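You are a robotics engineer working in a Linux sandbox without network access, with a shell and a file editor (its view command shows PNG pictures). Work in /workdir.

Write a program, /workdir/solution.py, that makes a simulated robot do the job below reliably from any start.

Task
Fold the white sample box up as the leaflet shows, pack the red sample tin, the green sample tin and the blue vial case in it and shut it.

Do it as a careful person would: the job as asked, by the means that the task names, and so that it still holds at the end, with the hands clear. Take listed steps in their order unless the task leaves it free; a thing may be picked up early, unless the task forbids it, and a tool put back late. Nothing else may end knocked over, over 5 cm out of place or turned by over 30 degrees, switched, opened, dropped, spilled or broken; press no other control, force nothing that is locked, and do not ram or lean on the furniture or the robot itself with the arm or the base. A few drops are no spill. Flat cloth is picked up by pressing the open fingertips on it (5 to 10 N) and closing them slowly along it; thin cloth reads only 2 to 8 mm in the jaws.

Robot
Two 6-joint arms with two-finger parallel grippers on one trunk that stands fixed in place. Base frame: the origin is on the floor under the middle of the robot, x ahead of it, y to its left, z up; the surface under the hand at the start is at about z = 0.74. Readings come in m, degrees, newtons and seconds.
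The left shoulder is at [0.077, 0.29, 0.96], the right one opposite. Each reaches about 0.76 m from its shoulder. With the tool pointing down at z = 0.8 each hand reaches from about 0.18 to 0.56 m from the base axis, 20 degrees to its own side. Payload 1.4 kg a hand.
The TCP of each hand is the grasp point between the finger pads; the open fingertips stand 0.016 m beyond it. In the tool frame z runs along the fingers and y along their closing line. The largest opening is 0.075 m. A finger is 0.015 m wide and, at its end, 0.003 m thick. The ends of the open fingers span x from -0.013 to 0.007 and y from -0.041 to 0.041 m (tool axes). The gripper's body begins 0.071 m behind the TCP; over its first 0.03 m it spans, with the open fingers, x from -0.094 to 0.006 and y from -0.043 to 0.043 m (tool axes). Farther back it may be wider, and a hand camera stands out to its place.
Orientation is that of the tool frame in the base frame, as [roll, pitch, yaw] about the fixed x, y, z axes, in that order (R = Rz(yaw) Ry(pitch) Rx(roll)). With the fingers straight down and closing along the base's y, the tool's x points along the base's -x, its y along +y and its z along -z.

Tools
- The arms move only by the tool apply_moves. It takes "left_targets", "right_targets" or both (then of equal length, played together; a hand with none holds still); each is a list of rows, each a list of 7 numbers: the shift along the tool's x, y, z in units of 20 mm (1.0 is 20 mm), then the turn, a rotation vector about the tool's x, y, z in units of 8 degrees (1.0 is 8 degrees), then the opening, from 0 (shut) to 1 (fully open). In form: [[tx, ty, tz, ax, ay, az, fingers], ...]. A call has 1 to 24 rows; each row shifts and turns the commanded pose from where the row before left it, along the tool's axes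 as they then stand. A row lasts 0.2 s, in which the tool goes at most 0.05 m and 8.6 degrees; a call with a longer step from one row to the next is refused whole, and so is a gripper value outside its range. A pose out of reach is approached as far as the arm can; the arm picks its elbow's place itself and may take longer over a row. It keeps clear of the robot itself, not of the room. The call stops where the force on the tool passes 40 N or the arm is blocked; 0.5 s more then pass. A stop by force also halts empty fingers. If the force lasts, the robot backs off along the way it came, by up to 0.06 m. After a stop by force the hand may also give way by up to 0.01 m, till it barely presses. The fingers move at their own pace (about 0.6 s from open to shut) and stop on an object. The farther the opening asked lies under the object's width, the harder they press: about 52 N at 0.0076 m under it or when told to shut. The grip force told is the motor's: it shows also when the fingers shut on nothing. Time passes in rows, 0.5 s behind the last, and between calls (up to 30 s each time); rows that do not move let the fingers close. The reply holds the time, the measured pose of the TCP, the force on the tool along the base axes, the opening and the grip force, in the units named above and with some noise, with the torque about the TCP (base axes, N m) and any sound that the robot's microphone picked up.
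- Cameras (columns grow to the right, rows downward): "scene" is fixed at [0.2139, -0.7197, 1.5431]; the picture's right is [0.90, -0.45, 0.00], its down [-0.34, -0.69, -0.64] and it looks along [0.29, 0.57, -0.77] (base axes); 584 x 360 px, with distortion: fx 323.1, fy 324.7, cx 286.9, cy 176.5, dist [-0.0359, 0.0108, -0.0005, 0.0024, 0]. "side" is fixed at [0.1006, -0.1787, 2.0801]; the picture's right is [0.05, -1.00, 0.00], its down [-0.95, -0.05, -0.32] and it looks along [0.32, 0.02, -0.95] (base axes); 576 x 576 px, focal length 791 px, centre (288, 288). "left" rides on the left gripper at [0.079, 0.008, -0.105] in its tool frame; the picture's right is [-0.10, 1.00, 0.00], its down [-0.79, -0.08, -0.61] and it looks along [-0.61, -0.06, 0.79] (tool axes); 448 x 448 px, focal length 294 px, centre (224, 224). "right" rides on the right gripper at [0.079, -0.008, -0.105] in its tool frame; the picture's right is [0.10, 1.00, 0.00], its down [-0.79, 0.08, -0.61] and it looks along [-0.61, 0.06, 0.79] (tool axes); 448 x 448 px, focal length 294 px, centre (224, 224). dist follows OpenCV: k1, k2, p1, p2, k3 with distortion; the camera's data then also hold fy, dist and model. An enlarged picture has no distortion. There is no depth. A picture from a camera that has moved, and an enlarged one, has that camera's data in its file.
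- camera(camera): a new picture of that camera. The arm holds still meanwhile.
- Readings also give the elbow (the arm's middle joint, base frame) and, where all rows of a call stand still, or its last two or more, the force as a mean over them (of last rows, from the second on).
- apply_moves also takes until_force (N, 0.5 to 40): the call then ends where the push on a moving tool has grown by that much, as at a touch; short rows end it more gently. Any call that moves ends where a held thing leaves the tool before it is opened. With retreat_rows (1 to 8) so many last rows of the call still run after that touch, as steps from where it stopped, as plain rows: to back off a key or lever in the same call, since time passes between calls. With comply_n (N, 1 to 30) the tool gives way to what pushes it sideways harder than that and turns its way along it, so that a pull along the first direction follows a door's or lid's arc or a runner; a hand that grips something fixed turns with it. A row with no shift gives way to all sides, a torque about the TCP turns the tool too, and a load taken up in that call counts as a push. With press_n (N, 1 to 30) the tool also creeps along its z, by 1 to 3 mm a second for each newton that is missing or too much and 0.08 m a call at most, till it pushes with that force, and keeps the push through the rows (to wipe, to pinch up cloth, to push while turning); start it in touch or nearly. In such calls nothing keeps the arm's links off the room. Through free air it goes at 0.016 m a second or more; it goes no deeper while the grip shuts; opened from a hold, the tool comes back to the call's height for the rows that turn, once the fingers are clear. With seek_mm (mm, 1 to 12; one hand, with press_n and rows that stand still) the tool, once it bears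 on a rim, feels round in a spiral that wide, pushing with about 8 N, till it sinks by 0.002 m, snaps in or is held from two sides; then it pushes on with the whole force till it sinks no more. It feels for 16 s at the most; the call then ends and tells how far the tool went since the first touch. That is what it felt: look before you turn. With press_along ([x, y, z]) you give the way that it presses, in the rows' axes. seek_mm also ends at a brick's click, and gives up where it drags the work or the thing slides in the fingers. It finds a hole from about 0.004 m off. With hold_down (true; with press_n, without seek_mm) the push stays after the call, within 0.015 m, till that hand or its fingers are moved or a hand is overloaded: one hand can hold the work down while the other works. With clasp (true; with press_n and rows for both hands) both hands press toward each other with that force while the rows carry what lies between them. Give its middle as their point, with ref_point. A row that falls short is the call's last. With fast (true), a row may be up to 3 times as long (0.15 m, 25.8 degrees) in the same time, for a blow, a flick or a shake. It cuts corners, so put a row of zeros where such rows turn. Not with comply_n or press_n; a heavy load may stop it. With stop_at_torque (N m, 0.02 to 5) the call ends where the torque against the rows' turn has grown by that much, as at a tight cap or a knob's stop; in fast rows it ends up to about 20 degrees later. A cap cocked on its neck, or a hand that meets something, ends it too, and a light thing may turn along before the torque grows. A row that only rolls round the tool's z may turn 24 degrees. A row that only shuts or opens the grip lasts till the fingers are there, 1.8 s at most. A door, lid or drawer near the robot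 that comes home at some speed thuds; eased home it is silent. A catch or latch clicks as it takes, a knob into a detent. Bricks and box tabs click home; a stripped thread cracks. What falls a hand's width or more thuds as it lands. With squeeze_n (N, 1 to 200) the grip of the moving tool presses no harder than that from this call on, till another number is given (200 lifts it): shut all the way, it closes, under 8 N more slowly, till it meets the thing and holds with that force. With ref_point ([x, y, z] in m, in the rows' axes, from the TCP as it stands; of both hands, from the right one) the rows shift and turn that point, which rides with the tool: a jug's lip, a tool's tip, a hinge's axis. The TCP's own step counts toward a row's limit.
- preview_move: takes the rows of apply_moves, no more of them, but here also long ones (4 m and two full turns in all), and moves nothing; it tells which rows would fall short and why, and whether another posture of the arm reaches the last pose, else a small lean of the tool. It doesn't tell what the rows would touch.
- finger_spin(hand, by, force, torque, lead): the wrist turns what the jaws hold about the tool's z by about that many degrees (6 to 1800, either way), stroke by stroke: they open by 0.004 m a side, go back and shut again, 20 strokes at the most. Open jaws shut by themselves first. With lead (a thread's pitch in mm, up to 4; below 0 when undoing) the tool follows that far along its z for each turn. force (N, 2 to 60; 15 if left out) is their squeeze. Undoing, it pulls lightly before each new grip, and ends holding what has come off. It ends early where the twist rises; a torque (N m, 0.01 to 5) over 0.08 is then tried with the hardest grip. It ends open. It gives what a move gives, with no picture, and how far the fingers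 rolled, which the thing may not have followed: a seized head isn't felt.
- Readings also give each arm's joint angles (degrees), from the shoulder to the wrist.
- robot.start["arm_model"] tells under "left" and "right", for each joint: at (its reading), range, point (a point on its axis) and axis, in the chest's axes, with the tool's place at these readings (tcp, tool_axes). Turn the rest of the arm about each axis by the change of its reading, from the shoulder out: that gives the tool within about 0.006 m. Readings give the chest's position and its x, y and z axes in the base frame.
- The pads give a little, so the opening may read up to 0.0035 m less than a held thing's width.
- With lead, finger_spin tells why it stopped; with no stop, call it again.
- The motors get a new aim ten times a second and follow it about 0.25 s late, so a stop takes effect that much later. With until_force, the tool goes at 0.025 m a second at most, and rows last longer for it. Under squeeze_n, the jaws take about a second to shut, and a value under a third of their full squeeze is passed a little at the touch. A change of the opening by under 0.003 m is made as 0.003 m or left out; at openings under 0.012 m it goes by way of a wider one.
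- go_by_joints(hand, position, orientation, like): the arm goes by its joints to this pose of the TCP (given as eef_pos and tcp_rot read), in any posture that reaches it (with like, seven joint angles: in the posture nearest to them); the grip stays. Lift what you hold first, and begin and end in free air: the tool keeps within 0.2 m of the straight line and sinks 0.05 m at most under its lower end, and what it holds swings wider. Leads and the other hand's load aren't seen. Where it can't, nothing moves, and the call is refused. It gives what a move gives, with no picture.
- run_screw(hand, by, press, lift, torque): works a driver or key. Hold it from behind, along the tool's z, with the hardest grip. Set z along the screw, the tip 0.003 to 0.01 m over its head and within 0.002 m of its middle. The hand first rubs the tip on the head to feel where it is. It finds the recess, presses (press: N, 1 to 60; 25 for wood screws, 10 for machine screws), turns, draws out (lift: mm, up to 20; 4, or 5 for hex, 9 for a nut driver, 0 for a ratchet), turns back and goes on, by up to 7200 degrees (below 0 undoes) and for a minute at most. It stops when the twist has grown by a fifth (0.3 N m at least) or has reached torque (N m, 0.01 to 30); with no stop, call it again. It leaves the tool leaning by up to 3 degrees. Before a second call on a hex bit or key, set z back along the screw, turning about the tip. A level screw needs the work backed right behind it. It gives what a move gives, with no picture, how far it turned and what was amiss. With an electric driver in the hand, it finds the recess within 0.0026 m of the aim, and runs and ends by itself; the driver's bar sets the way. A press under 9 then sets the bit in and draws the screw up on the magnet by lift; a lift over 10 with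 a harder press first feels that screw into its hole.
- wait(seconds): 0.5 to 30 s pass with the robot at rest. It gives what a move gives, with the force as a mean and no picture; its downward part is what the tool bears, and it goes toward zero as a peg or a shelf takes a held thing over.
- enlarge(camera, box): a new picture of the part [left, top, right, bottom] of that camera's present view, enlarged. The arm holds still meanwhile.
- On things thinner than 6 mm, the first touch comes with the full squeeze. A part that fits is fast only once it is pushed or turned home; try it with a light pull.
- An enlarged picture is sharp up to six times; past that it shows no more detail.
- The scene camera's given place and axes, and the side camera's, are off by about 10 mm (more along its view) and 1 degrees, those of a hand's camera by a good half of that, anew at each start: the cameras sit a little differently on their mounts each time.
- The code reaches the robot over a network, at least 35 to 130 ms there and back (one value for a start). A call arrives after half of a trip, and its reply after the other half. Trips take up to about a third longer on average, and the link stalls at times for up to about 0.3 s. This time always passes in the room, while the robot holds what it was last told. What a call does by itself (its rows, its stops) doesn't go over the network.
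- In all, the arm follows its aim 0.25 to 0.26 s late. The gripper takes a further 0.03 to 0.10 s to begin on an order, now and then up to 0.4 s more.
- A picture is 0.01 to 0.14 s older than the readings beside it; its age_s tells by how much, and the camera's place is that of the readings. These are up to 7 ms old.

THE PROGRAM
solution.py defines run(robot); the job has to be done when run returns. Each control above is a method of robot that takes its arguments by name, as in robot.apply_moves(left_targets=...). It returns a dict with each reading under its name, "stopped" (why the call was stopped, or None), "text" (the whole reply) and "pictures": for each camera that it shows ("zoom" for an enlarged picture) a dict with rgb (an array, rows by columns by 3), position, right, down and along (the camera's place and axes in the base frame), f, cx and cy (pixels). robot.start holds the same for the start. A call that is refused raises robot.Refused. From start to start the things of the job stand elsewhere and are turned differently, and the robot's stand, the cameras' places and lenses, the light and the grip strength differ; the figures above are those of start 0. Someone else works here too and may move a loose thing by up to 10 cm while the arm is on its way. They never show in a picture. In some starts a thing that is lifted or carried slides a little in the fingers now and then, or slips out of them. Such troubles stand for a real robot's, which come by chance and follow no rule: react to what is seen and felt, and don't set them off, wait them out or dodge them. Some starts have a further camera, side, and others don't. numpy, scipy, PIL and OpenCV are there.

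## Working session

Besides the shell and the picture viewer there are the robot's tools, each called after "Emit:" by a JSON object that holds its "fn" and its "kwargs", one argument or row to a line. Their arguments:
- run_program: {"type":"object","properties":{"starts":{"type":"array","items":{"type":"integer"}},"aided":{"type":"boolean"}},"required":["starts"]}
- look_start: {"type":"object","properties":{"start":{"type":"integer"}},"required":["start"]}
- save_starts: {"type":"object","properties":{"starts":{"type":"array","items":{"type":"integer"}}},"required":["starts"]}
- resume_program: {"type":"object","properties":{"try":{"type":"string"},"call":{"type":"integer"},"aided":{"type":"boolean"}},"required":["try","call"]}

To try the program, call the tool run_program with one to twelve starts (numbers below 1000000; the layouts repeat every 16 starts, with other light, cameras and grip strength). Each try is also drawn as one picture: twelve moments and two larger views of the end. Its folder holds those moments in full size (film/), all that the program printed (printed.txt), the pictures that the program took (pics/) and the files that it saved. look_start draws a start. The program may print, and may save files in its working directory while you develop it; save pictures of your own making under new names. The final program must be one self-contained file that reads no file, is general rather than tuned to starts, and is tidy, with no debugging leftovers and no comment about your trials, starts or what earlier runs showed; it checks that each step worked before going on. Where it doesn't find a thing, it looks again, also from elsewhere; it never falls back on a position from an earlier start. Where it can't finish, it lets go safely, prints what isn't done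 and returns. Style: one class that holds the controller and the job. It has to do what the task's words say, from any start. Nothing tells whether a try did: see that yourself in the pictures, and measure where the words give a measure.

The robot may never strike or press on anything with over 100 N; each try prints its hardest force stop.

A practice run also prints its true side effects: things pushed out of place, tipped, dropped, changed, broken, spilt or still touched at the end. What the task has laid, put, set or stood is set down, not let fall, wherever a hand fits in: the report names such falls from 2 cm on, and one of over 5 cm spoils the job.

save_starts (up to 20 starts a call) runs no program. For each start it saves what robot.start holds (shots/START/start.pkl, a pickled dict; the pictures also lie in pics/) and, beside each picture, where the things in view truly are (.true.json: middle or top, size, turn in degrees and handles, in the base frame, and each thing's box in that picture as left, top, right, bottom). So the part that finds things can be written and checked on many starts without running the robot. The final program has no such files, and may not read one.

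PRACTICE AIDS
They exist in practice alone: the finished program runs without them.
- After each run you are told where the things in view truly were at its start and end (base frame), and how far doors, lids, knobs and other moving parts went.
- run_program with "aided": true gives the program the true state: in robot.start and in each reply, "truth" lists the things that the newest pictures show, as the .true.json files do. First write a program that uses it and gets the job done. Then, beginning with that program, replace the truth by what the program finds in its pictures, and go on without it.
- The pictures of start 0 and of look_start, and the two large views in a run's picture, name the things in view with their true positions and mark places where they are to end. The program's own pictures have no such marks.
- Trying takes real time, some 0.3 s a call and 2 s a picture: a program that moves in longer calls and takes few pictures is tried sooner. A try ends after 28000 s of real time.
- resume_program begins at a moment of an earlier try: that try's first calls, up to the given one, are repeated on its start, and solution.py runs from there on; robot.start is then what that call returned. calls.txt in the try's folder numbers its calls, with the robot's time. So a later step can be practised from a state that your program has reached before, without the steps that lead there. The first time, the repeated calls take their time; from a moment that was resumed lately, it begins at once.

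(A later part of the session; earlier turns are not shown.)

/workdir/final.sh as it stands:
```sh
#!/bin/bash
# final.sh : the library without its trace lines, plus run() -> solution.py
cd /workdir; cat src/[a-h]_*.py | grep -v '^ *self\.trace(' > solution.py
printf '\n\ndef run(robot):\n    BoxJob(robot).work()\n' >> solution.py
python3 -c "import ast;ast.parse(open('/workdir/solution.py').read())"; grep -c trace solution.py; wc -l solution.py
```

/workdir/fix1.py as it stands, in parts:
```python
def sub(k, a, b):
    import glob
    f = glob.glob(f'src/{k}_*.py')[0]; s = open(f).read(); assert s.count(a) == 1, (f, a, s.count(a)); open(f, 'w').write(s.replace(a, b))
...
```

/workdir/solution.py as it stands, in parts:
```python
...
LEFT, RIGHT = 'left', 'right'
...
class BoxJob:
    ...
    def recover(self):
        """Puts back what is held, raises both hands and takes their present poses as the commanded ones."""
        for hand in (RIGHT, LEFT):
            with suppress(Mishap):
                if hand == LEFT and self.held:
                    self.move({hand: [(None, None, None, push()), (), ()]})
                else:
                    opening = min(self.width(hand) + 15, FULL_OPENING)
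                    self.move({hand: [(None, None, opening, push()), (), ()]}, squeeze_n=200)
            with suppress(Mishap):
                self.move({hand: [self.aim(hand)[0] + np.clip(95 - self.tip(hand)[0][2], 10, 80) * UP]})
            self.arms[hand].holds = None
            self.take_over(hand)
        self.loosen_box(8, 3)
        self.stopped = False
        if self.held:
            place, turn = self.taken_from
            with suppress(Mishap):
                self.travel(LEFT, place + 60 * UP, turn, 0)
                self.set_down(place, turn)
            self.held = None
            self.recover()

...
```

```bash
cd /workdir && sed -n 172,205p runs/097_start205/dbg.txt | cut -c1-260; sed -n 250,275p runs/097_start205/calls.txt | cut -c1-200; ls runs/097_start205/pics | sed -n 1,400p | tr '\n' ' ' | cut -c1-1500
```

```text
242 ear peak l [-67.9  39.3  32.5] e [ 2.  -4.8  1.5] r [-0.8 -0.7  0.1] F [ 3.9 -4.5 -0.1] w 2.4 g 22 back=-1 ffe=86 fw=28 lid=1 nbe=92 nfe=153 nw=24 | d [ 0. -2. -0.2 0.1] t0
245 look l ok 162 - 34 dp [-2.1  0.4 -0.3] dr [ 0.   0.1 -0.1] nfe=89(31, 3) ns=90(11, 6)
MARK 27 call 245 t=525
== 245 t=525 roll the front wall over the ears back=-1 ffe=86 fw=28 inner=20 lid=1 nbe=92 nw=24 | d [-1.3 -1.6 -0.2 0.1] t0
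249 look r ok 214 - 30 dp [-1.5  0.  -1.8] dr [-0.5  0.2  0.3] 
252 look l ok 108 - 30 dp [ 0.2 -2.  -0.6] dr [-0.2  0.2  0.2] inner=20(16, 10)
253 low l [-58.1 190.6   9. ] e [-0.1 -0.6 -0.5] r [ 0.1 -0.1 -0.2] F [-5.1  1.2  2.7] w 0.0 g 39 ffe=86 inner=20 nbe=92 | d [-0.4 -1.4 -1.5 0.1] t0
254 over l [-57.   68.3  64.4] e [ 1.  -0.7 -1.2] r [-1.1  0.2  0.3] F [-5.4  5.4  3.5] w 58.2 g 0 inner=67 nbe=92 top=16 | d [-0.4 -1.4 -1.5 0.1] t0
255 down l [-55.6  78.6  24. ] e [ 2.4 10.3 -6.6] r [ 1.9 -0.4 -1.1] F [ 2.7 -5.   6.5] w 37.8 g 2 inner=137 nbe=92 top=17 | d [-0.4 -1.4 -1.5 0.1] t0
   MSG 256 stopped in row 2 (right hand): the force on the tool passed its limit at 40 N (the readings are from after the stop); the commanded pose is now the measured one
== 256 t=549 MISHAP a move was cut short (stopped in row 2 (right hand): the force on the tool passed its limit at 40 N (the readings are from after the stop); the commanded pose is now the measured one) inner=136 nbe=92 top=18 | d [-0.4 -1.4 -1.5 0.1] t0
== 262 t=556 roll the front wall over the ears back=3 front=81 inner=116 lid=3 nbe=92 top=10 | d [ 2.6 10.6 40.5 0.1] t12
265 look r ok 142 - 78 dp [ 2.9 -1.3  0.3] dr [ 0.  -0.1 -1.4] 
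268 look l ok 62 - 14 dp [ 1.3 -0.4  0.1] dr [-0.1 -0.2 -0. ] front=49(9, 2) top=23(0, 0) inner=72(39, 12)
269 low l [-58.3  76.6  44.4] e [-0.3  1.  -0.4] r [ 0.4  0.  -0.1] F [-3.6  1.5  1.4] w 75.0 g 0 ffe=87 front=51 inner=79 nbe=92 top=6 | d [-0.5 -2. -1.5 -0.3] t0
271 over l [-56.5  58.2  47.8] e [ 1.1 -3.6  3.3] r [-1.2 -0.   0.4] F [-3.6  6.   2.3] w 53.7 g 1 inner=79 nbe=92 top=6 | d [-0.5 -3. -1.5 -0.3] t0
272 down l [-55.9  61.7  22.8] e [ 2.2 -3.5 -6.7] r [-0.7 -0.8 -0.3] F [-5.3  4.8  5.3] w 32.7 g 2 inner=130 nbe=92 top=12 | d [-0.5 -3. -1.5 -0.3] t0
   MSG 273 stopped in row 2 (left hand): the held thing left the tool; the commanded pose is now the measured one
276 squeezed l [-56.1  75.5  23.1] e [ 3.1 -3.3 -0.2] r [-1.  -1.  -0.3] F [ 1.4 -4.7  0.9] w 9.0 g 52 inner=126 nbe=92 top=51 | d [-0.5 -2. -1.5 -0.3] t0
278 pressed l [-55.8  74.2  21.2] e [ 1.5 -3.8  0.6] r [-0.8 -0.7 -0.2] F [-6.3  3.1  8.9] w 13.5 g 4 inner=126 nbe=92 top=44 | d [-0.5 -2. -1.5 -0.3] t0
279 pressed l [-55.6  73.7  20. ] e [ 2.4 -2.3  4. ] r [-0.2 -0.6 -0.3] F [-6.3  3.9 17. ] w 13.2 g 3 inner=125 nbe=92 top=46 | d [-0.5 -2. -1.5 -0.3] t0
280 pressed l [-56.   74.   18.9] e [ 1.5 -1.7  4.7] r [-0.1 -0.6 -0.3] F [ 0.1 -0.2 24.2] w 13.2 g 4 inner=124 nbe=92 top=47 | d [-0.5 -2. -1.5 -0.3] t0
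   MSG 283 heard: click, click
283 pressed l [-57.7  77.5  11.5] e [ 0.3  1.5 -0.5] r [ 0.4 -0.3 -1.3] F [-1.5 -1.1 28.1] w 13.5 g 0 inner=92 nbe=92 | d [-0.5 -2. -1.5 -0.3] t0
MARK 28 call 291 t=601
== 291 t=601 fold the near wing inner=92 nbe=92 top=88 | d [-0.5 -2. -1.5 -0.3] t0
294 look l ok 89 - 2 dp [-0.2  1.1 -2.3] dr [ 0.3 -0.1 -0.4] 
297 look r ok 139 - 14 dp [2.  0.  0.7] dr [ 0.2 -0.3  0.2] nw=25(47, 0)
298 high r [-102.1 -218.4   19.9] e [-0.5  0.4 -0.4] r [-0.2  0.2  0.1] F [-3.1  1.7  1.1] w 69.9 g 0 fw=28 flap=28 inner=92 nbe=92 nw=24 top=87 | d [-0.4 -2.2 -0.7 -0.5] t0
299 low r [ -89.6 -219.    15.3] e [ 0.6 -0.4  0.7] r [-0.2 -0.3  0.3] F [-2.3  0.4  1.1] w 69.9 g 0 fw=28 flap=28 inner=92 nbe=92 nw=24 top=87 | d [-0.4 -2.2 -0.7 -0.5] t0
300 leg 35 r [ -83.4 -219.5   15.9] e [-0.2 -0.8 -0.6] r [-0.2 -0.1  0.2] F [-4.2  1.  -1.8] w 70.2 g 2 fw=28 flap=28 inner=92 nbe=92 nw=27 top=87 | d [-0.4 -2.2 -0.7 -0.5] t0
301 leg 53 r [ -79.7 -219.7   21. ] e [-5.6 -1.1 -1.8] r [-0.2  0.9 -0.1] F [-7.2  0.3  1.9] w 70.2 g 2 fw=28 flap=28 inner=92 nbe=92 nw=35 top=87 | d [-0.4 -2.2 -0.7 -0.5] t0
302 leg 71 r [ -73.2 -219.8   27.2] e [-9.8 -1.1 -2.7] r [-0.1  1.9  0.1] F [-8.5  0.3  1.1] w 70.5 g 2 fw=28 flap=28 inner=92 nbe=92 nw=48 top=87 | d [-0.4 -2.2 -0.7 -0.5] t0
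303 leg 89 r [ -55.4 -219.7   37.6] e [-4.4 -1.1  1.5] r [-0.1  0.9  0.1] F [-8.4 -1.8  3.6] w 70.5 g 2 fw=28 flap=28 inner=92 nbe=92 nw=77 top=87 | d [-0.4 -2.2 -0.7 -0.5] t0
250 536.2 s apply_moves
251 538.6 s apply_moves
252 538.6 s camera
253 540.9 s apply_moves
254 546.0 s apply_moves
255 548.0 s apply_moves
256 548.8 s apply_moves
257 550.2 s apply_moves
258 551.5 s apply_moves
259 552.3 s go_by_joints
260 553.6 s apply_moves
261 554.8 s apply_moves
262 555.6 s go_by_joints
263 557.7 s apply_moves
264 559.5 s apply_moves
265 559.5 s camera
266 563.9 s apply_moves
267 566.4 s apply_moves
268 566.5 s camera
269 570.5 s apply_moves
270 572.2 s apply_moves
271 573.4 s apply_moves
272 575.4 s apply_moves
273 576.9 s apply_moves
274 578.4 s apply_moves
275 579.4 s apply_moves
000_left.json 000_left.png 000_right.json 000_right.png 000_scene.json 000_scene.png 000_side.json 000_side.png 003_side.json 003_side.png 004_scene.json 004_scene.png 008_right.json 008_right.png 012_left.json 012_left.png 014_left.json 014_left.png 017_left.json 017_left.png 027_left.json 027_left.png 030_left.json 030_left.png 040_left.json 040_left.png 043_left.json 043_left.png 054_left.json 054_left.png 058_right.json 058_right.png 064_right.json 064_right.png 066_right.json 066_right.png 073_right.json 073_right.png 079_right.json 079_right.png 082_right.json 082_right.png 093_right.json 093_right.png 098_left.json 098_left.png 102_right.json 102_right.png 116_right.json 116_right.png 121_right.json 121_right.png 126_right.json 126_right.png 128_right.json 128_right.png 139_right.json 139_right.png 141_right.json 141_right.png 151_right.json 151_right.png 153_right.json 153_right.png 164_right.json 164_right.png 166_right.json 166_right.png 176_right.json 176_right.png 181_left.json 181_left.png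 184_right.json 184_right.png 198_right.json 198_right.png 202_left.json 202_left.png 204_left.json 204_left.png 206_left.json 206_left.png 208_left.json 208_left.png 212_right.json 212_right.png 216_right.json 216_right.png 219_left.json 219_left.png 229_left.json 229_left.png 233_left.json 233_left.png 236_right.json 236_right.png 246_right.json 246_right.png 248_right.json 248_right.png 258_right.json 258_right.png 262_right.json 262_right.png 266_left.json 266_left.png 276_l
```

```bash
cd /workdir && sed -n 85,160p src/c_ctl.py; cat src/f_items.py
```

```text
    def error_terms(self, arm, q):
        """The matrix that takes an arm's part of the estimate to its joints' errors at the angles q."""
        torques = gravity_torques(arm.chain, q)
        terms = np.ones(6), torques - USUAL_TORQUES, arm.drag, np.tanh(torques / .05), np.full(6, self.likeness(arm, q))
        return np.hstack([np.diag(term) for term in terms])

    @staticmethod
    def likeness(arm, q):
        return np.exp(-norm((q - arm.seen_at) * (1, 1, 1, 1, 1, .4)) / 60)

    def box_frame(self, mean=None):
        mean = self.mean if mean is None else mean
        return mean[:3], rz(mean[3])

    def to_box(self, place, turn):
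        origin, axes = self.box_frame()
        return (place - origin) @ axes, axes.T @ turn

    def to_base(self, place, turn):
        origin, axes = self.box_frame()
        return origin + axes @ place, axes @ turn

    def true_pose(self, hand, q=None):
        """Where the fingers' end is taken to be, in the base frame."""
        arm = self.arms[hand]
        q = self.read_joints(hand) if q is None else q
        tcp, turn = forward(arm.chain, q + self.error_terms(arm, q) @ self.mean[arm.terms])[:2]
        return tcp + turn @ TIP, turn

    def tip(self, hand):
        """Where the fingers' end is taken to be, in the box's frame."""
        return self.to_box(*self.true_pose(hand))

    def lag(self, hand):
        """From where the fingers' end is to where it was sent."""
        return self.aim(hand)[0] - self.tip(hand)[0]

    # ------------------------------------------------------------ motion

    def resync(self, hand):
        """Takes the measured pose as the commanded one, as the robot does after a stop."""
        arm = self.arms[hand]
        arm.command, arm.q = self.read_pose(hand), self.read_joints(hand)
        arm.drag, arm.strain, arm.trim, arm.load = np.zeros(6), np.zeros(6), np.zeros(6), push()

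    def take_over(self, hand):
        """Sets the robot's commanded pose to a known one: that which the hand has now, in free air."""
        self.resync(hand)
        with suppress(self.robot.Refused):
            self.call('go_by_joints', hand=hand, position=self.state[hand + '_eef_pos'],
                      orientation=self.state[hand + '_tcp_rot'], like=self.state[hand + '_joint angles'])

    def aim(self, hand):
        """The pose that the hand was last sent to, in the box's frame, its opening and its load."""
        arm = self.arms[hand]
        return (*self.to_box(*self.true_pose(hand, arm.q)), arm.opening, arm.load)

    def command_for(self, arm, place, turn, load):
        """The pose to command so that the fingers' end truly comes to a pose in the box's frame and exerts a load."""
        place, turn = self.to_base(place, turn)
        error = self.error_terms(arm, arm.q) @ self.mean[arm.terms]
        for _ in range(15):     # at full stretch the tool leans outward to get there
            q, miss = inverse(arm.chain, place - turn @ TIP, turn, arm.q + error, 16)
            if q[2] > STRAIGHTEST:
                break
            axis = np.cross(turn[:, 2], place - arm.chain.points[1])
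            turn = rot(axis / norm(axis)) @ turn
        excess = q - np.clip(q, arm.chain.range[0] + error + 1, arm.chain.range[1] + error - 1)
        if miss > 3 or np.abs(excess).max() > 8:
            raise Mishap('a pose is out of reach')
        for _ in range(3 * excess.any()):   # at a joint's limit the tool's turn gives way, not its place
            tcp, turn, jacobian, _ = forward(arm.chain, q - excess)
            q[:3] += np.linalg.lstsq(jacobian[:3, :3], place - turn @ TIP - tcp, rcond=.05)[0]
        q = q - excess
        force, torque = load.reshape(2, 3) @ self.box_frame()[1].T

    # ------------------------------------------------------------ the items

    def note_items(self, view, turn, eye):
        """Notes where the items lie that a picture shows; turn and eye are its camera's in the base frame."""
        seen = {}
        for name in ITEMS:
            found = find_item(view, name, turn, eye - self.mean[2] * UP)
            if found and 200 < found.place[0] < 750 and -450 < found.place[1] < 430:
                seen[name] = found
                old = self.items.get(name)
                if old is None or found.misfit < 3 or norm(found.place - old.place) > 60:
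                    self.items[name] = found
        self.trace(LEFT, seen)
        return seen

    def see_items(self):
        view, q = self.snap(LEFT)
        return self.note_items(view, *self.camera_pose(LEFT, q))

    def seek(self, names):
        """Looks for items from one place after another, and lastly with the fixed cameras."""
        for name in names:
            self.items.pop(name, None)
        for vantage in VANTAGES:
            self.travel(LEFT, *self.to_box(vantage, tool(0, 10)), FULL_OPENING)
            self.see_items()
            if all(name in self.items and self.items[name].misfit < 3 for name in names):
                return True
        for view in self.fixed_views():
            if any(name not in self.items for name in names):
                self.note_items(view, view.turn, view.eye)
        return all(name in self.items for name in names)

    def review(self):
        """Looks where the items lie now, since they may have been moved."""
        self.park(RIGHT)
        self.lift_off(LEFT)
        return self.seek(list(ITEMS))

    def item_place(self, name):
        """Where an item lies in the box's frame, and its outline there."""
        found = self.items[name]
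        place, turn = self.to_box(vec(*found.place[:2], self.mean[2]), rz(found.yaw))
        return place, place[:2] + ITEMS[name].outline @ turn[:2, :2].T

    def in_box(self, name):
        return self.folds['front'] > 60 and (np.abs(self.item_place(name)[0][:2]) < 80).all()

    def packed(self, name):
        """Whether an item lies flat on the box's floor, clear of where the wings and the flap come down."""
        outline, found = self.item_place(name)[1], self.items[name]
        return (np.abs(outline + (0, 2)) < (72, 64)).all() and found.misfit < 3 and found.place[2] < 11

    def clearance(self, name, points):
        """How far points in the box's frame stay from the other items."""
        outlines = [self.item_place(other)[1].astype(np.float32) for other in self.items if other != name]
        return min((-cv2.pointPolygonTest(outline, tuple(map(float, point[:2])), True)
                    for outline in outlines for point in points), default=99)

    def grasp_for(self, name):
        """The best place, turn and opening for taking an item from straight above; None if it is too far for that."""
        item, place, best = ITEMS[name], self.item_place(name)[0], (-np.inf, None)
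        if item.outline is RIM:
            yaws = np.arange(-90, 91, 15)
        else:
            yaws = (self.items[name].yaw - self.mean[3]) % 180 + vec(0, -180)
        for yaw in yaws:
            for opening in (FULL_OPENING, item.width + 12):
                fingers = np.array([place + rz(yaw) @ vec(x, side * (opening / 2 + y), 0)
                                    for side in (1, -1) for x in (-7, 20) for y in (0, 9)])
                room = self.clearance(name, fingers)
                if self.in_box(name):
                    room = min(room, (vec(85, 75) - 10 - np.abs(fingers[:, :2])).min())
                merit = min(room, 8) + opening / 30 - abs(yaw + self.mean[3]) / 60
                if merit > best[0] and self.leeway(LEFT, (place, tool(yaw)), (place + 70 * UP, tool(yaw))) > 3:
                    best = merit, (place + (1 + CARD * self.in_box(name)) * UP, tool(yaw), opening)
        return best[1]

    def touch_for(self, name):
        """The place, turn and opening for setting the fingertips on the top of an item, however far it lies."""
        place, way = self.item_place(name)[0] + ITEM_HEIGHT * UP, self.items[name].place[:2] - SHOULDER
        toward = np.degrees(np.arctan2(way[1], way[0])) - self.mean[3]
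        turns = [tool(toward + 75, lean, toward) for lean in range(10, 61, 5)]
        reached = (turn for turn in turns if self.leeway(LEFT, (place, turn), (place + 65 * UP, turn)) > 5)
        return place, next(reached, turns[-1]), 0

    def hover(self, name):
        """Brings the open hand over an item and looks, till the item lies where it was believed to."""
        for _ in range(5):
            if name not in self.items and not self.seek([name]):
                break
            before = self.items[name]
            place, turn, _ = self.grasp_for(name) or self.touch_for(name)
            self.travel(LEFT, place + 65 * UP, turn, FULL_OPENING)
            found = self.see_items().get(name)
            if found is None:
                del self.items[name]
                continue
            self.items[name] = found
            turned = 0 if ITEMS[name].outline is RIM else abs((found.yaw - before.yaw + 90) % 180 - 90)
            if norm((found.place - before.place)[:2]) < (22 if found.misfit < 3 else 6) and turned < 25:
                return
        raise Mishap(f'the {name} is not found')

    def waiting_spot(self, name, poses, sliding=False):
        """A spot (base frame) within reach that is clear of the other items and of the box at these poses."""
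        start, (radius, reach) = self.items[name].place[:2], (25, 460) if ITEMS[name].outline is RIM else (40, 420)

        def merit(spot):
            way = np.linspace(start, spot, 12)[1:] if sliding else spot[None]
            room = self.clearance(name, self.to_box(flat(way, TABLE), DOWN)[0]) - radius
            cost = norm(spot - start) / 60 if sliding else spot[0] / 60 - spot[1] / 30
            return 3 * min(room - 22, 0) + 3 * min(self.room_left(spot, poses) - radius, 0) - cost

        return max((vec(x, y) for x in np.arange(max(self.edge + 14 + radius, 280), 600, 8)
                    for y in range(WAITING_ROW, 120, -15) if norm(vec(x, y) - SHOULDER) < reach), key=merit)

    def room_left(self, point, poses):
        """How far a point (base frame) stays from the room that the box takes up at these poses."""
        room = ROOM if self.folds['front'] < 60 else np.minimum(ROOM, np.float32((180, 130)))
        return min(-cv2.pointPolygonTest(room, tuple(map(float, (point - pose[:2]) @ rz(pose[2])[:2, :2])), True)
                   for pose in poses)

    def draw_near(self, name, poses):
        """Slides an item that is too far to be grasped to a waiting spot, under the shut fingertips."""
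        place, turn, _ = self.touch_for(name)
        spot = self.waiting_spot(name, poses, sliding=True)
        goal = self.to_box(vec(*spot, self.mean[2] + ITEM_HEIGHT), DOWN)[0]
        along = (goal - place) / norm(goal - place)
        # The farther out, the softer the arm.
        force = 10 * min(510 / norm(self.items[name].place[:2] - SHOULDER), 1) ** 2
        self.move({LEFT: [(place + 40 * UP, turn, 0), place + 20 * UP, *landing(place, push(z=-force))]}, step=12)
        self.trace(LEFT, 'on item')
        if self.tip(LEFT)[0][2] > 7:
            self.move({LEFT: [(None, None, None, push(*(.4 * force * along[:2]), -force)), goal]}, step=14, rest=1)
            self.trace(LEFT, 'drawn')
            reached = self.tip(LEFT)[0]
            self.move({LEFT: [(vec(*reached[:2], ITEM_HEIGHT), None, None, push(z=-4))]})
            self.items[name].place = self.to_base(reached, DOWN)[0] * (1, 1, 0)
        self.lift_off(LEFT)

    def pick(self, name):
        """Takes the item under the open hand and lifts it just clear of the others."""
        place, turn, opening = self.grasp_for(name)
        self.move({LEFT: [(place + 45 * UP, turn, opening), place + 25 * UP, *landing(place, push(z=-3))]},
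                  step=12, rest=1)
        self.clench(LEFT, 0, 40)
        self.trace(LEFT, 'picked')
        if not self.has(name):
            self.move({LEFT: [(None, None, opening), (), ()]}, squeeze_n=200)
            self.lift_off(LEFT)
            return False
        self.held, self.taken_from = name, (place, turn)
        self.move({LEFT: [(None, None, None, push()), place + 28 * UP]}, step=12)
        return True

    def has(self, name):
        return abs(self.width(LEFT) - ITEMS[name].width + 1) < 6 and self.grip(LEFT) > 10

    def set_down(self, place, turn):
        """Lowers the held item till it stands, lets go of it and raises the hand; False if it has slipped out."""
        name, kept = self.held, self.has(self.held)
        if kept:
            self.move({LEFT: [(place + 26 * UP, turn), place + 16 * UP, *landing(place, push(z=-3))]}, step=10, rest=1)
            self.trace(LEFT, 'set down')
            kept = self.has(name)
        self.held = None
        place, turn = self.aim(LEFT)[:2]
        place[2] = max(place[2], self.tip(LEFT)[0][2] - 3)  # an item that has slid down in the fingers lands early
        self.move({LEFT: [(place, None, None, push()), (None, None, ITEMS[name].width + 9), (), (), place + 14 * UP,
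                          place + 32 * UP, vec(*place[:2], 72)]}, step=14, squeeze_n=200)
        self.move({LEFT: [(None, None, FULL_OPENING)]}, rest=2)
        self.items[name].place = self.to_base(place, turn)[0] * (1, 1, 0)
        if name not in self.see_items():
            del self.items[name]
        return kept

    def clear_away(self, name, poses):
        """Sees to it that an item lies out of the way of the box at these poses."""
        def clear():
            return min(self.room_left(point, poses) for point in self.items[name].place[:2]
                       + ITEMS[name].outline @ rz(self.items[name].yaw)[:2, :2].T) > 0

        if name in self.items and clear():
            return True
        self.hover(name)
        if clear():
            return True
        if self.grasp_for(name) is None:
            self.draw_near(name, poses)
            self.hover(name)
        elif self.pick(name):
            goal, turn = self.to_box(vec(*self.waiting_spot(name, poses), self.mean[2] + 1), DOWN)
            self.move({LEFT: [(goal + 28 * UP, turn)]}, rest=1)
            self.set_down(goal, turn)
        return name in self.items and clear()

    def pack(self, name):
        """Sets an item down on its spot in the box."""
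        item = ITEMS[name]
        self.hover(name)
        if self.packed(name) and norm(self.item_place(name)[0][:2] - item.spot) < 12:
            return True
        if self.grasp_for(name) is None:
            self.draw_near(name, [self.mean[[0, 1, 3]]])
            self.hover(name)
        if self.grasp_for(name) is None or not self.pick(name):
            return False
        start, spot = self.aim(LEFT)[0], vec(*item.spot, CARD + 1)
        turn, halfway = tool(item.yaw), tool((item.yaw + rotvec(self.aim(LEFT)[1] @ DOWN)[2]) / 2)
        before = vec(spot[0], 145, 28) if start[1] > 145 else start
        self.move({LEFT: [(before, halfway), vec(*before[:2], OVER_WALLS), (), (vec(*spot[:2], OVER_WALLS), turn)]},
                  rest=2)
        if self.has(name):
            fit, arm = self.look(LEFT), self.arms[LEFT]
            if not fit.good:    # more of the box shows from over its front wall
                self.loosen_box(10, 3)
                fit = self.approach(LEFT, vec(0, 60, 85), turn, 0)
                self.move({LEFT: [vec(*spot[:2], OVER_WALLS)]}, rest=1)
            found = find_item(fit.view, name, DOWN @ arm.mount.turn, DOWN @ (arm.eye - TIP))
            self.trace(LEFT, {name: found})
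            if found and found.misfit < 3:
                spot = spot - turn @ DOWN @ vec(np.clip(found.place[0], -15, 15), 0, 0)
            self.move({LEFT: [vec(*spot[:2], 58)]})
        kept = self.set_down(spot, turn)
        self.loosen_box(4, 1.5)
        return kept and name in self.items and self.packed(name)

    def check_contents(self):
        """Sees that all items lie in the box, and packs anew any that doesn't."""
        seen = self.see_items()
        unseen = [name for name in ITEMS if name not in seen]
        if unseen and not self.seek(unseen):
            return False
        return all(self.in_box(name) or self.pack(name) for name in ITEMS)
```

```bash
cd /workdir && python3 - <<'E'
exec(open('fix1.py').read().split("sub('a'")[0])
sub('g', """        for hand in (RIGHT, LEFT):
            with suppress(Mishap):
                if hand == LEFT and self.held:""", """        for hand in (LEFT, RIGHT) if self.arms[RIGHT].holds else (RIGHT, LEFT):     # the hand on the card goes last
            with suppress(Mishap):
                if hand == LEFT and self.held:""")
E
./final.sh; awk 'length>120' solution.py; grep -n "trace" solution.py; cp solution.py old/final098.py
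```

```text
1
1768 solution.py
852:            doubt = (2.5 * np.sqrt(np.trace(spread[:3, :3])) + 5 * np.sqrt(np.trace(spread[3:, 3:]))
```

Emit:
{"fn": "run_program", "kwargs": {
  "starts": [300,301,302,303,304,305,306,307,308,309,310,311]
}}

```text
start 300: the program ran to its end; ended at 808 s after 391 calls; force stops 0; side effects: none; picture: runs/098_start300/film.png
truly, at the start (base frame, m): white sample box middle [0.407, -0.133, 0.741], turned 153.0 degrees; red sample tin middle [0.34, 0.133, 0.75], turned -117.0 degrees; white sample box inside top [0.407, -0.134, 0.743], turned 153.0 degrees; green sample tin middle [0.512, 0.163, 0.75], turned -84.0 degrees; blue vial case middle [0.514, 0.268, 0.75], turned -65.0 degrees; white sample box right side middle [0.308, -0.083, 0.741], turned to 0.0 degrees (shut 90.0, open 0.0); white sample box right front ear middle [0.356, 0.013, 0.741], turned to -0.0 degrees (shut 90.0, open 0.0); white sample box right back ear middle [0.261, -0.178, 0.741], turned to 0.0 degrees (shut 90.0, open 0.0); white sample box front wall middle [0.455, -0.038, 0.741], turned to -0.0 degrees (shut 90.0, open 0.0); white sample box back wall middle [0.36, -0.228, 0.741], turned to -0.0 degrees (shut 90.0, open 0.0); white sample box wall top middle [0.467, -0.013, 0.741], turned to -0.0 degrees (shut 90.0, open 0.0); white sample box right lid wing middle [0.223, -0.276, 0.741], turned to 0.0 degrees (shut 90.0, open 0.0); white sample box inner wall middle [0.48, 0.012, 0.741], turned to 0.0 degrees (shut 90.0, open 0.0); white sample box lid middle [0.315, -0.318, 0.741], turned to 0.0 degrees (shut 90.0, open 0.0); white sample box left side middle [0.507, -0.183, 0.741], turned to 0.0 degrees (shut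 90.0, open 0.0); white sample box left front ear middle [0.555, -0.086, 0.741], turned to -0.0 degrees (shut 90.0, open 0.0)
truly, at the end (base frame, m): white sample box middle [0.386, -0.008, 0.741], turned 179.0 degrees; red sample tin middle [0.356, 0.024, 0.753], turned 147.0 degrees; green sample tin middle [0.356, -0.036, 0.753], turned 111.0 degrees; blue vial case middle [0.421, 0.004, 0.753], turned -91.0 degrees; white sample box wall top middle [0.388, 0.071, 0.791], turned to 89.7 degrees (shut 90.0, open 0.0); white sample box front wall middle [0.388, 0.074, 0.766], turned to 89.4 degrees (shut 90.0, open 0.0); white sample box inner wall middle [0.388, 0.067, 0.766], turned to 89.9 degrees (shut 90.0, open 0.0); white sample box lid flap middle [0.387, 0.063, 0.771], turned to 86.9 degrees (shut 90.0, open 0.0); white sample box right back ear middle [0.326, -0.085, 0.766], turned to 89.5 degrees (shut 90.0, open 0.0); white sample box back wall middle [0.385, -0.09, 0.766], turned to 87.4 degrees (shut 90.0, open 0.0); white sample box left front ear middle [0.445, 0.07, 0.766], turned to 89.6 degrees (shut 90.0, open 0.0); white sample box left back ear middle [0.444, -0.087, 0.766], turned to 89.4 degrees (shut 90.0, open 0.0); white sample box right side middle [0.3, -0.006, 0.766], turned to 90.6 degrees (shut 90.0, open 0.0); white sample box right lid wing middle [0.306, -0.01, 0.772], turned to 96.0 degrees (shut 90.0, open 0.0); white sample box lid middle [0.386, -0.015, 0.791], turned to 92.4 degrees (shut 90.0, open 0.0); white sample box left lid wing middle [0.466, -0.013, 0.772], turned to 95.9 degrees (shut 90.0, open 0.0)
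truly, parts that move: white sample box right side turns from 90 (shut) to 0 (open) degrees: 0 at the start, 0 to 159.8 on the way, 90.6 at the end; white sample box right front ear turns from 90 (shut) to 0 (open) degrees: -0 at the start, -74.8 to 154.5 on the way, 89.6 at the end; white sample box right back ear turns from 90 (shut) to 0 (open) degrees: 0 at the start, -74.7 to 159.1 on the way, 89.5 at the end; white sample box front wall turns from 90 (shut) to 0 (open) degrees: -0 at the start, -0.6 to 90.7 on the way, 89.4 at the end; white sample box back wall turns from 90 (shut) to 0 (open) degrees: -0 at the start, -1.3 to 90.6 on the way, 87.4 at the end; white sample box wall top turns from 90 (shut) to 0 (open) degrees: -0 at the start, -0.6 to 90.6 on the way, 89.7 at the end; white sample box right lid wing turns from 90 (shut) to 0 (open) degrees: 0 at the start, 0 to 165.8 on the way, 96 at the end; white sample box inner wall turns from 90 (shut) to 0 (open) degrees: 0 at the start, 0 to 138.4 on the way, 89.9 at the end
The box is folded, packed and shut.

start 301: the program ran to its end; ended at 1010 s after 467 calls; force stops 0; side effects: none; picture: runs/098_start301/film.png
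truly, at the start (base frame, m): white sample box middle [0.433, -0.218, 0.741], turned 150.0 degrees; red sample tin middle [0.355, 0.218, 0.75], turned 8.0 degrees; white sample box inside top [0.432, -0.22, 0.743], turned 150.0 degrees; green sample tin middle [0.409, 0.101, 0.75], turned -138.0 degrees; blue vial case middle [0.497, 0.069, 0.75], turned -94.0 degrees; white sample box right front ear middle [0.391, -0.069, 0.741], turned to -0.0 degrees (shut 90.0, open 0.0); white sample box right side middle [0.337, -0.162, 0.741], turned to 0.0 degrees (shut 90.0, open 0.0); white sample box right back ear middle [0.284, -0.254, 0.741], turned to 0.0 degrees (shut 90.0, open 0.0); white sample box back wall middle [0.38, -0.31, 0.741], turned to -0.0 degrees (shut 90.0, open 0.0); white sample box inner wall middle [0.514, -0.078, 0.741], turned to 0.0 degrees (shut 90.0, open 0.0); white sample box wall top middle [0.501, -0.102, 0.741], turned to -0.0 degrees (shut 90.0, open 0.0); white sample box front wall middle [0.487, -0.126, 0.741], turned to -0.0 degrees (shut 90.0, open 0.0); white sample box right lid wing middle [0.24, -0.349, 0.741], turned to 0.0 degrees (shut 90.0, open 0.0); white sample box lid middle [0.329, -0.397, 0.741], turned to 0.0 degrees (shut 90.0, open 0.0); white sample box left side middle [0.529, -0.274, 0.741], turned to 0.0 degrees (shut 90.0, open 0.0); white sample box left back ear middle [0.476, -0.365, 0.741], turned to 0.0 degrees (shut 90.0, open 0.0)
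truly, at the end (base frame, m): white sample box middle [0.391, -0.005, 0.741], turned 180.0 degrees; red sample tin middle [0.36, 0.027, 0.753], turned -108.0 degrees; green sample tin middle [0.362, -0.031, 0.753], turned 142.0 degrees; white sample box wall top middle [0.392, 0.074, 0.791], turned to 89.7 degrees (shut 90.0, open 0.0); white sample box front wall middle [0.392, 0.077, 0.766], turned to 89.4 degrees (shut 90.0, open 0.0); white sample box inner wall middle [0.392, 0.07, 0.766], turned to 90.0 degrees (shut 90.0, open 0.0); white sample box lid flap middle [0.392, 0.066, 0.771], turned to 86.8 degrees (shut 90.0, open 0.0); white sample box right back ear middle [0.332, -0.083, 0.766], turned to 89.5 degrees (shut 90.0, open 0.0); white sample box back wall middle [0.391, -0.087, 0.766], turned to 87.4 degrees (shut 90.0, open 0.0); white sample box left front ear middle [0.449, 0.073, 0.766], turned to 89.6 degrees (shut 90.0, open 0.0); white sample box left back ear middle [0.45, -0.084, 0.766], turned to 89.4 degrees (shut 90.0, open 0.0); white sample box right side middle [0.305, -0.004, 0.766], turned to 90.6 degrees (shut 90.0, open 0.0); white sample box right lid wing middle [0.311, -0.008, 0.772], turned to 94.5 degrees (shut 90.0, open 0.0); white sample box lid middle [0.391, -0.012, 0.791], turned to 92.4 degrees (shut 90.0, open 0.0); white sample box left lid wing middle [0.472, -0.009, 0.772], turned to 95.8 degrees (shut 90.0, open 0.0); white sample box left side middle [0.478, -0.005, 0.766], turned to 90.2 degrees (shut 90.0, open 0.0)
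truly, parts that move: white sample box right front ear turns from 90 (shut) to 0 (open) degrees: -0 at the start, -73.3 to 154.1 on the way, 89.6 at the end; white sample box right side turns from 90 (shut) to 0 (open) degrees: 0 at the start, 0 to 159.4 on the way, 90.6 at the end; white sample box right back ear turns from 90 (shut) to 0 (open) degrees: 0 at the start, -73.3 to 160 on the way, 89.5 at the end; white sample box back wall turns from 90 (shut) to 0 (open) degrees: -0 at the start, -1.9 to 90.6 on the way, 87.4 at the end; white sample box inner wall turns from 90 (shut) to 0 (open) degrees: 0 at the start, 0 to 138.4 on the way, 90 at the end; white sample box wall top turns from 90 (shut) to 0 (open) degrees: -0 at the start, -0.7 to 89.7 on the way, 89.7 at the end; white sample box front wall turns from 90 (shut) to 0 (open) degrees: -0 at the start, -0.6 to 90.7 on the way, 89.4 at the end; white sample box right lid wing turns from 90 (shut) to 0 (open) degrees: 0 at the start, 0 to 163 on the way, 94.5 at the end
The box is folded, packed and shut.

start 302: the program ran to its end; ended at 808 s after 376 calls; force stops 0; side effects: none; picture: runs/098_start302/film.png
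truly, at the start (base frame, m): white sample box middle [0.449, -0.041, 0.741], turned 159.0 degrees; red sample tin middle [0.385, 0.234, 0.75], turned 1.0 degrees; white sample box inside top [0.448, -0.042, 0.743], turned 159.0 degrees; green sample tin middle [0.458, 0.22, 0.75], turned 84.0 degrees; blue vial case middle [0.55, 0.235, 0.75], turned -29.0 degrees; white sample box right back ear middle [0.307, -0.1, 0.741], turned to 0.0 degrees (shut 90.0, open 0.0); white sample box right side middle [0.345, -0.001, 0.741], turned to 0.0 degrees (shut 90.0, open 0.0); white sample box right front ear middle [0.383, 0.099, 0.741], turned to -0.0 degrees (shut 90.0, open 0.0); white sample box right lid wing middle [0.279, -0.201, 0.741], turned to 0.0 degrees (shut 90.0, open 0.0); white sample box back wall middle [0.411, -0.14, 0.741], turned to -0.0 degrees (shut 90.0, open 0.0); white sample box lid middle [0.374, -0.234, 0.741], turned to 0.0 degrees (shut 90.0, open 0.0); white sample box inner wall middle [0.506, 0.11, 0.741], turned to 0.0 degrees (shut 90.0, open 0.0); white sample box wall top middle [0.497, 0.085, 0.741], turned to -0.0 degrees (shut 90.0, open 0.0); white sample box front wall middle [0.487, 0.059, 0.741], turned to -0.0 degrees (shut 90.0, open 0.0); white sample box left back ear middle [0.514, -0.179, 0.741], turned to 0.0 degrees (shut 90.0, open 0.0); white sample box lid flap middle [0.34, -0.324, 0.741], turned to 0.0 degrees (shut 90.0, open 0.0)
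truly, at the end (base frame, m): white sample box middle [0.391, -0.012, 0.741], turned 179.0 degrees; red sample tin middle [0.359, 0.021, 0.753], turned -91.0 degrees; white sample box inside top [0.391, -0.014, 0.743], turned 179.0 degrees; green sample tin middle [0.361, -0.036, 0.753], turned 3.0 degrees; blue vial case middle [0.426, 0.003, 0.753], turned -90.0 degrees; white sample box wall top middle [0.393, 0.067, 0.791], turned to 88.9 degrees (shut 90.0, open 0.0); white sample box front wall middle [0.393, 0.07, 0.766], turned to 89.4 degrees (shut 90.0, open 0.0); white sample box inner wall middle [0.393, 0.063, 0.767], turned to 90.3 degrees (shut 90.0, open 0.0); white sample box right back ear middle [0.33, -0.089, 0.766], turned to 89.4 degrees (shut 90.0, open 0.0); white sample box lid flap middle [0.393, 0.058, 0.773], turned to 87.8 degrees (shut 90.0, open 0.0); white sample box back wall middle [0.389, -0.095, 0.766], turned to 87.4 degrees (shut 90.0, open 0.0); white sample box left front ear middle [0.45, 0.065, 0.766], turned to 89.6 degrees (shut 90.0, open 0.0); white sample box left back ear middle [0.448, -0.092, 0.766], turned to 89.4 degrees (shut 90.0, open 0.0); white sample box right side middle [0.305, -0.01, 0.766], turned to 90.3 degrees (shut 90.0, open 0.0); white sample box right lid wing middle [0.311, -0.014, 0.773], turned to 96.1 degrees (shut 90.0, open 0.0); white sample box lid middle [0.391, -0.019, 0.792], turned to 91.7 degrees (shut 90.0, open 0.0)
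truly, parts that move: white sample box right back ear turns from 90 (shut) to 0 (open) degrees: 0 at the start, -75.6 to 159.8 on the way, 89.4 at the end; white sample box right side turns from 90 (shut) to 0 (open) degrees: 0 at the start, 0 to 160.1 on the way, 90.3 at the end; white sample box right front ear turns from 90 (shut) to 0 (open) degrees: -0 at the start, -75.6 to 153.8 on the way, 89.6 at the end; white sample box right lid wing turns from 90 (shut) to 0 (open) degrees: 0 at the start, 0 to 165.9 on the way, 96.1 at the end; white sample box back wall turns from 90 (shut) to 0 (open) degrees: -0 at the start, -1.2 to 90.6 on the way, 87.4 at the end; white sample box lid turns from 90 (shut) to 0 (open) degrees: 0 at the start, -0.2 to 91.7 on the way, 91.7 at the end; white sample box inner wall turns from 90 (shut) to 0 (open) degrees: 0 at the start, -0.1 to 137.8 on the way, 90.3 at the end; white sample box wall top turns from 90 (shut) to 0 (open) degrees: -0 at the start, -0.5 to 89.7 on the way, 88.9 at the end
The box is folded, packed and shut.

start 303: the program ran to its end; ended at 870 s after 423 calls; force stops 0; side effects: none; picture: runs/098_start303/film.png
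truly, at the start (base frame, m): white sample box middle [0.353, -0.045, 0.741], turned -172.0 degrees; red sample tin middle [0.588, 0.24, 0.75], turned 145.0 degrees; white sample box inside top [0.353, -0.047, 0.743], turned -172.0 degrees; green sample tin middle [0.267, 0.242, 0.75], turned -108.0 degrees; blue vial case middle [0.358, 0.295, 0.75], turned -3.0 degrees; white sample box right side middle [0.243, -0.061, 0.741], turned to 0.0 degrees (shut 90.0, open 0.0); white sample box right back ear middle [0.258, -0.166, 0.741], turned to 0.0 degrees (shut 90.0, open 0.0); white sample box inner wall middle [0.33, 0.115, 0.741], turned to 0.0 degrees (shut 90.0, open 0.0); white sample box right front ear middle [0.228, 0.045, 0.741], turned to -0.0 degrees (shut 90.0, open 0.0); white sample box back wall middle [0.368, -0.15, 0.741], turned to -0.0 degrees (shut 90.0, open 0.0); white sample box wall top middle [0.334, 0.088, 0.741], turned to -0.0 degrees (shut 90.0, open 0.0); white sample box front wall middle [0.338, 0.06, 0.741], turned to -0.0 degrees (shut 90.0, open 0.0); white sample box left front ear middle [0.447, 0.077, 0.741], turned to -0.0 degrees (shut 90.0, open 0.0); white sample box left side middle [0.463, -0.029, 0.741], turned to 0.0 degrees (shut 90.0, open 0.0); white sample box right lid wing middle [0.283, -0.268, 0.741], turned to 0.0 degrees (shut 90.0, open 0.0); white sample box lid middle [0.383, -0.25, 0.741], turned to 0.0 degrees (shut 90.0, open 0.0)
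truly, at the end (base frame, m): white sample box middle [0.395, 0.001, 0.741], turned -179.0 degrees; red sample tin middle [0.364, 0.031, 0.753], turned 56.0 degrees; white sample box inside top [0.395, -0.001, 0.743], turned -179.0 degrees; green sample tin middle [0.367, -0.026, 0.753], turned 174.0 degrees; blue vial case middle [0.429, 0.013, 0.753], turned -89.0 degrees; white sample box wall top middle [0.394, 0.08, 0.791], turned to 88.7 degrees (shut 90.0, open 0.0); white sample box right front ear middle [0.337, 0.079, 0.766], turned to 89.6 degrees (shut 90.0, open 0.0); white sample box front wall middle [0.394, 0.083, 0.766], turned to 89.4 degrees (shut 90.0, open 0.0); white sample box inner wall middle [0.394, 0.076, 0.767], turned to 90.7 degrees (shut 90.0, open 0.0); white sample box lid flap middle [0.394, 0.072, 0.771], turned to 86.9 degrees (shut 90.0, open 0.0); white sample box right back ear middle [0.337, -0.078, 0.766], turned to 89.5 degrees (shut 90.0, open 0.0); white sample box back wall middle [0.396, -0.082, 0.766], turned to 87.4 degrees (shut 90.0, open 0.0); white sample box left front ear middle [0.451, 0.08, 0.766], turned to 89.6 degrees (shut 90.0, open 0.0); white sample box left back ear middle [0.455, -0.076, 0.766], turned to 89.4 degrees (shut 90.0, open 0.0); white sample box right side middle [0.308, 0.0, 0.766], turned to 90.4 degrees (shut 90.0, open 0.0); white sample box right lid wing middle [0.314, -0.004, 0.772], turned to 94.4 degrees (shut 90.0, open 0.0)
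truly, parts that move: white sample box right side turns from 90 (shut) to 0 (open) degrees: 0 at the start, 0 to 159.5 on the way, 90.4 at the end; white sample box right back ear turns from 90 (shut) to 0 (open) degrees: 0 at the start, -73.6 to 160.5 on the way, 89.5 at the end; white sample box inner wall turns from 90 (shut) to 0 (open) degrees: 0 at the start, -0.1 to 136.2 on the way, 90.7 at the end; white sample box right front ear turns from 90 (shut) to 0 (open) degrees: -0 at the start, -73.6 to 154 on the way, 89.6 at the end; white sample box back wall turns from 90 (shut) to 0 (open) degrees: -0 at the start, -0.9 to 90.6 on the way, 87.4 at the end; white sample box wall top turns from 90 (shut) to 0 (open) degrees: -0 at the start, -0.7 to 89.6 on the way, 88.7 at the end; white sample box front wall turns from 90 (shut) to 0 (open) degrees: -0 at the start, -1 to 90.7 on the way, 89.4 at the end; white sample box left front ear turns from 90 (shut) to 0 (open) degrees: -0 at the start, -77 to 149.4 on the way, 89.6 at the end
The box is folded, packed and shut.

start 304: the program ran to its end; ended at 911 s after 424 calls; force stops 0; side effects: none; picture: runs/098_start304/film.png
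truly, at the start (base frame, m): white sample box middle [0.515, -0.199, 0.741], turned 166.0 degrees; red sample tin middle [0.554, 0.121, 0.75], turned 42.0 degrees; white sample box inside top [0.515, -0.201, 0.743], turned 166.0 degrees; green sample tin middle [0.47, 0.084, 0.75], turned 9.0 degrees; blue vial case middle [0.654, 0.147, 0.75], turned -45.0 degrees; white sample box right side middle [0.407, -0.172, 0.741], turned to 0.0 degrees (shut 90.0, open 0.0); white sample box right front ear middle [0.434, -0.068, 0.741], turned to -0.0 degrees (shut 90.0, open 0.0); white sample box right back ear middle [0.382, -0.274, 0.741], turned to 0.0 degrees (shut 90.0, open 0.0); white sample box front wall middle [0.541, -0.096, 0.741], turned to -0.0 degrees (shut 90.0, open 0.0); white sample box wall top middle [0.548, -0.069, 0.741], turned to -0.0 degrees (shut 90.0, open 0.0); white sample box inner wall middle [0.555, -0.042, 0.741], turned to 0.0 degrees (shut 90.0, open 0.0); white sample box right lid wing middle [0.366, -0.378, 0.741], turned to 0.0 degrees (shut 90.0, open 0.0); white sample box back wall middle [0.489, -0.302, 0.741], turned to -0.0 degrees (shut 90.0, open 0.0)
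truly, at the end (base frame, m): white sample box middle [0.407, -0.014, 0.741], turned -179.0 degrees; red sample tin middle [0.375, 0.016, 0.753], turned -49.0 degrees; green sample tin middle [0.379, -0.04, 0.753], turned -73.0 degrees; blue vial case middle [0.436, -0.006, 0.753], turned -90.0 degrees; white sample box wall top middle [0.406, 0.064, 0.791], turned to 87.4 degrees (shut 90.0, open 0.0); white sample box right back ear middle [0.349, -0.093, 0.766], turned to 89.6 degrees (shut 90.0, open 0.0); white sample box front wall middle [0.406, 0.068, 0.766], turned to 89.4 degrees (shut 90.0, open 0.0); white sample box back wall middle [0.408, -0.097, 0.766], turned to 87.3 degrees (shut 90.0, open 0.0); white sample box lid flap middle [0.406, 0.056, 0.776], turned to 88.6 degrees (shut 90.0, open 0.0); white sample box inner wall middle [0.406, 0.061, 0.767], turned to 91.8 degrees (shut 90.0, open 0.0); white sample box left back ear middle [0.467, -0.092, 0.766], turned to 89.4 degrees (shut 90.0, open 0.0); white sample box left front ear middle [0.463, 0.065, 0.766], turned to 89.6 degrees (shut 90.0, open 0.0); white sample box lid middle [0.407, -0.021, 0.793], turned to 90.7 degrees (shut 90.0, open 0.0); white sample box right lid wing middle [0.326, -0.019, 0.774], turned to 94.5 degrees (shut 90.0, open 0.0); white sample box right side middle [0.321, -0.015, 0.766], turned to 90.8 degrees (shut 90.0, open 0.0); white sample box left lid wing middle [0.486, -0.017, 0.775], turned to 97.3 degrees (shut 90.0, open 0.0)
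truly, parts that move: white sample box right side turns from 90 (shut) to 0 (open) degrees: 0 at the start, 0 to 159.7 on the way, 90.8 at the end; white sample box right front ear turns from 90 (shut) to 0 (open) degrees: -0 at the start, -74.5 to 155.2 on the way, 89.6 at the end; white sample box right back ear turns from 90 (shut) to 0 (open) degrees: 0 at the start, -74.5 to 160.5 on the way, 89.6 at the end; white sample box front wall turns from 90 (shut) to 0 (open) degrees: -0 at the start, -1.2 to 90.7 on the way, 89.4 at the end; white sample box wall top turns from 90 (shut) to 0 (open) degrees: -0 at the start, -0.5 to 87.8 on the way, 87.4 at the end; white sample box inner wall turns from 90 (shut) to 0 (open) degrees: 0 at the start, 0 to 138.1 on the way, 91.8 at the end; white sample box right lid wing turns from 90 (shut) to 0 (open) degrees: 0 at the start, 0 to 162.8 on the way, 94.5 at the end; white sample box back wall turns from 90 (shut) to 0 (open) degrees: -0 at the start, -1.7 to 90.5 on the way, 87.3 at the end
The box is folded, packed and shut.

start 305: the program ran to its end; ended at 858 s after 413 calls; force stops 1, the hardest at 40 N; side effects: none; picture: runs/098_start305/film.png
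truly, at the start (base frame, m): white sample box middle [0.413, -0.06, 0.741], turned -168.0 degrees; red sample tin middle [0.609, 0.261, 0.75], turned -163.0 degrees; white sample box inside top [0.413, -0.062, 0.743], turned -168.0 degrees; green sample tin middle [0.442, 0.226, 0.75], turned -116.0 degrees; blue vial case middle [0.313, 0.186, 0.75], turned -86.0 degrees; white sample box right side middle [0.304, -0.084, 0.741], turned to 0.0 degrees (shut 90.0, open 0.0); white sample box right front ear middle [0.281, 0.021, 0.741], turned to -0.0 degrees (shut 90.0, open 0.0); white sample box inner wall middle [0.378, 0.098, 0.741], turned to 0.0 degrees (shut 90.0, open 0.0); white sample box wall top middle [0.384, 0.071, 0.741], turned to -0.0 degrees (shut 90.0, open 0.0); white sample box front wall middle [0.39, 0.044, 0.741], turned to -0.0 degrees (shut 90.0, open 0.0); white sample box right back ear middle [0.327, -0.187, 0.741], turned to 0.0 degrees (shut 90.0, open 0.0); white sample box back wall middle [0.435, -0.164, 0.741], turned to -0.0 degrees (shut 90.0, open 0.0); white sample box left front ear middle [0.498, 0.069, 0.741], turned to -0.0 degrees (shut 90.0, open 0.0); white sample box left side middle [0.521, -0.036, 0.741], turned to 0.0 degrees (shut 90.0, open 0.0); white sample box right lid wing middle [0.359, -0.287, 0.741], turned to 0.0 degrees (shut 90.0, open 0.0); white sample box lid middle [0.457, -0.263, 0.741], turned to 0.0 degrees (shut 90.0, open 0.0)
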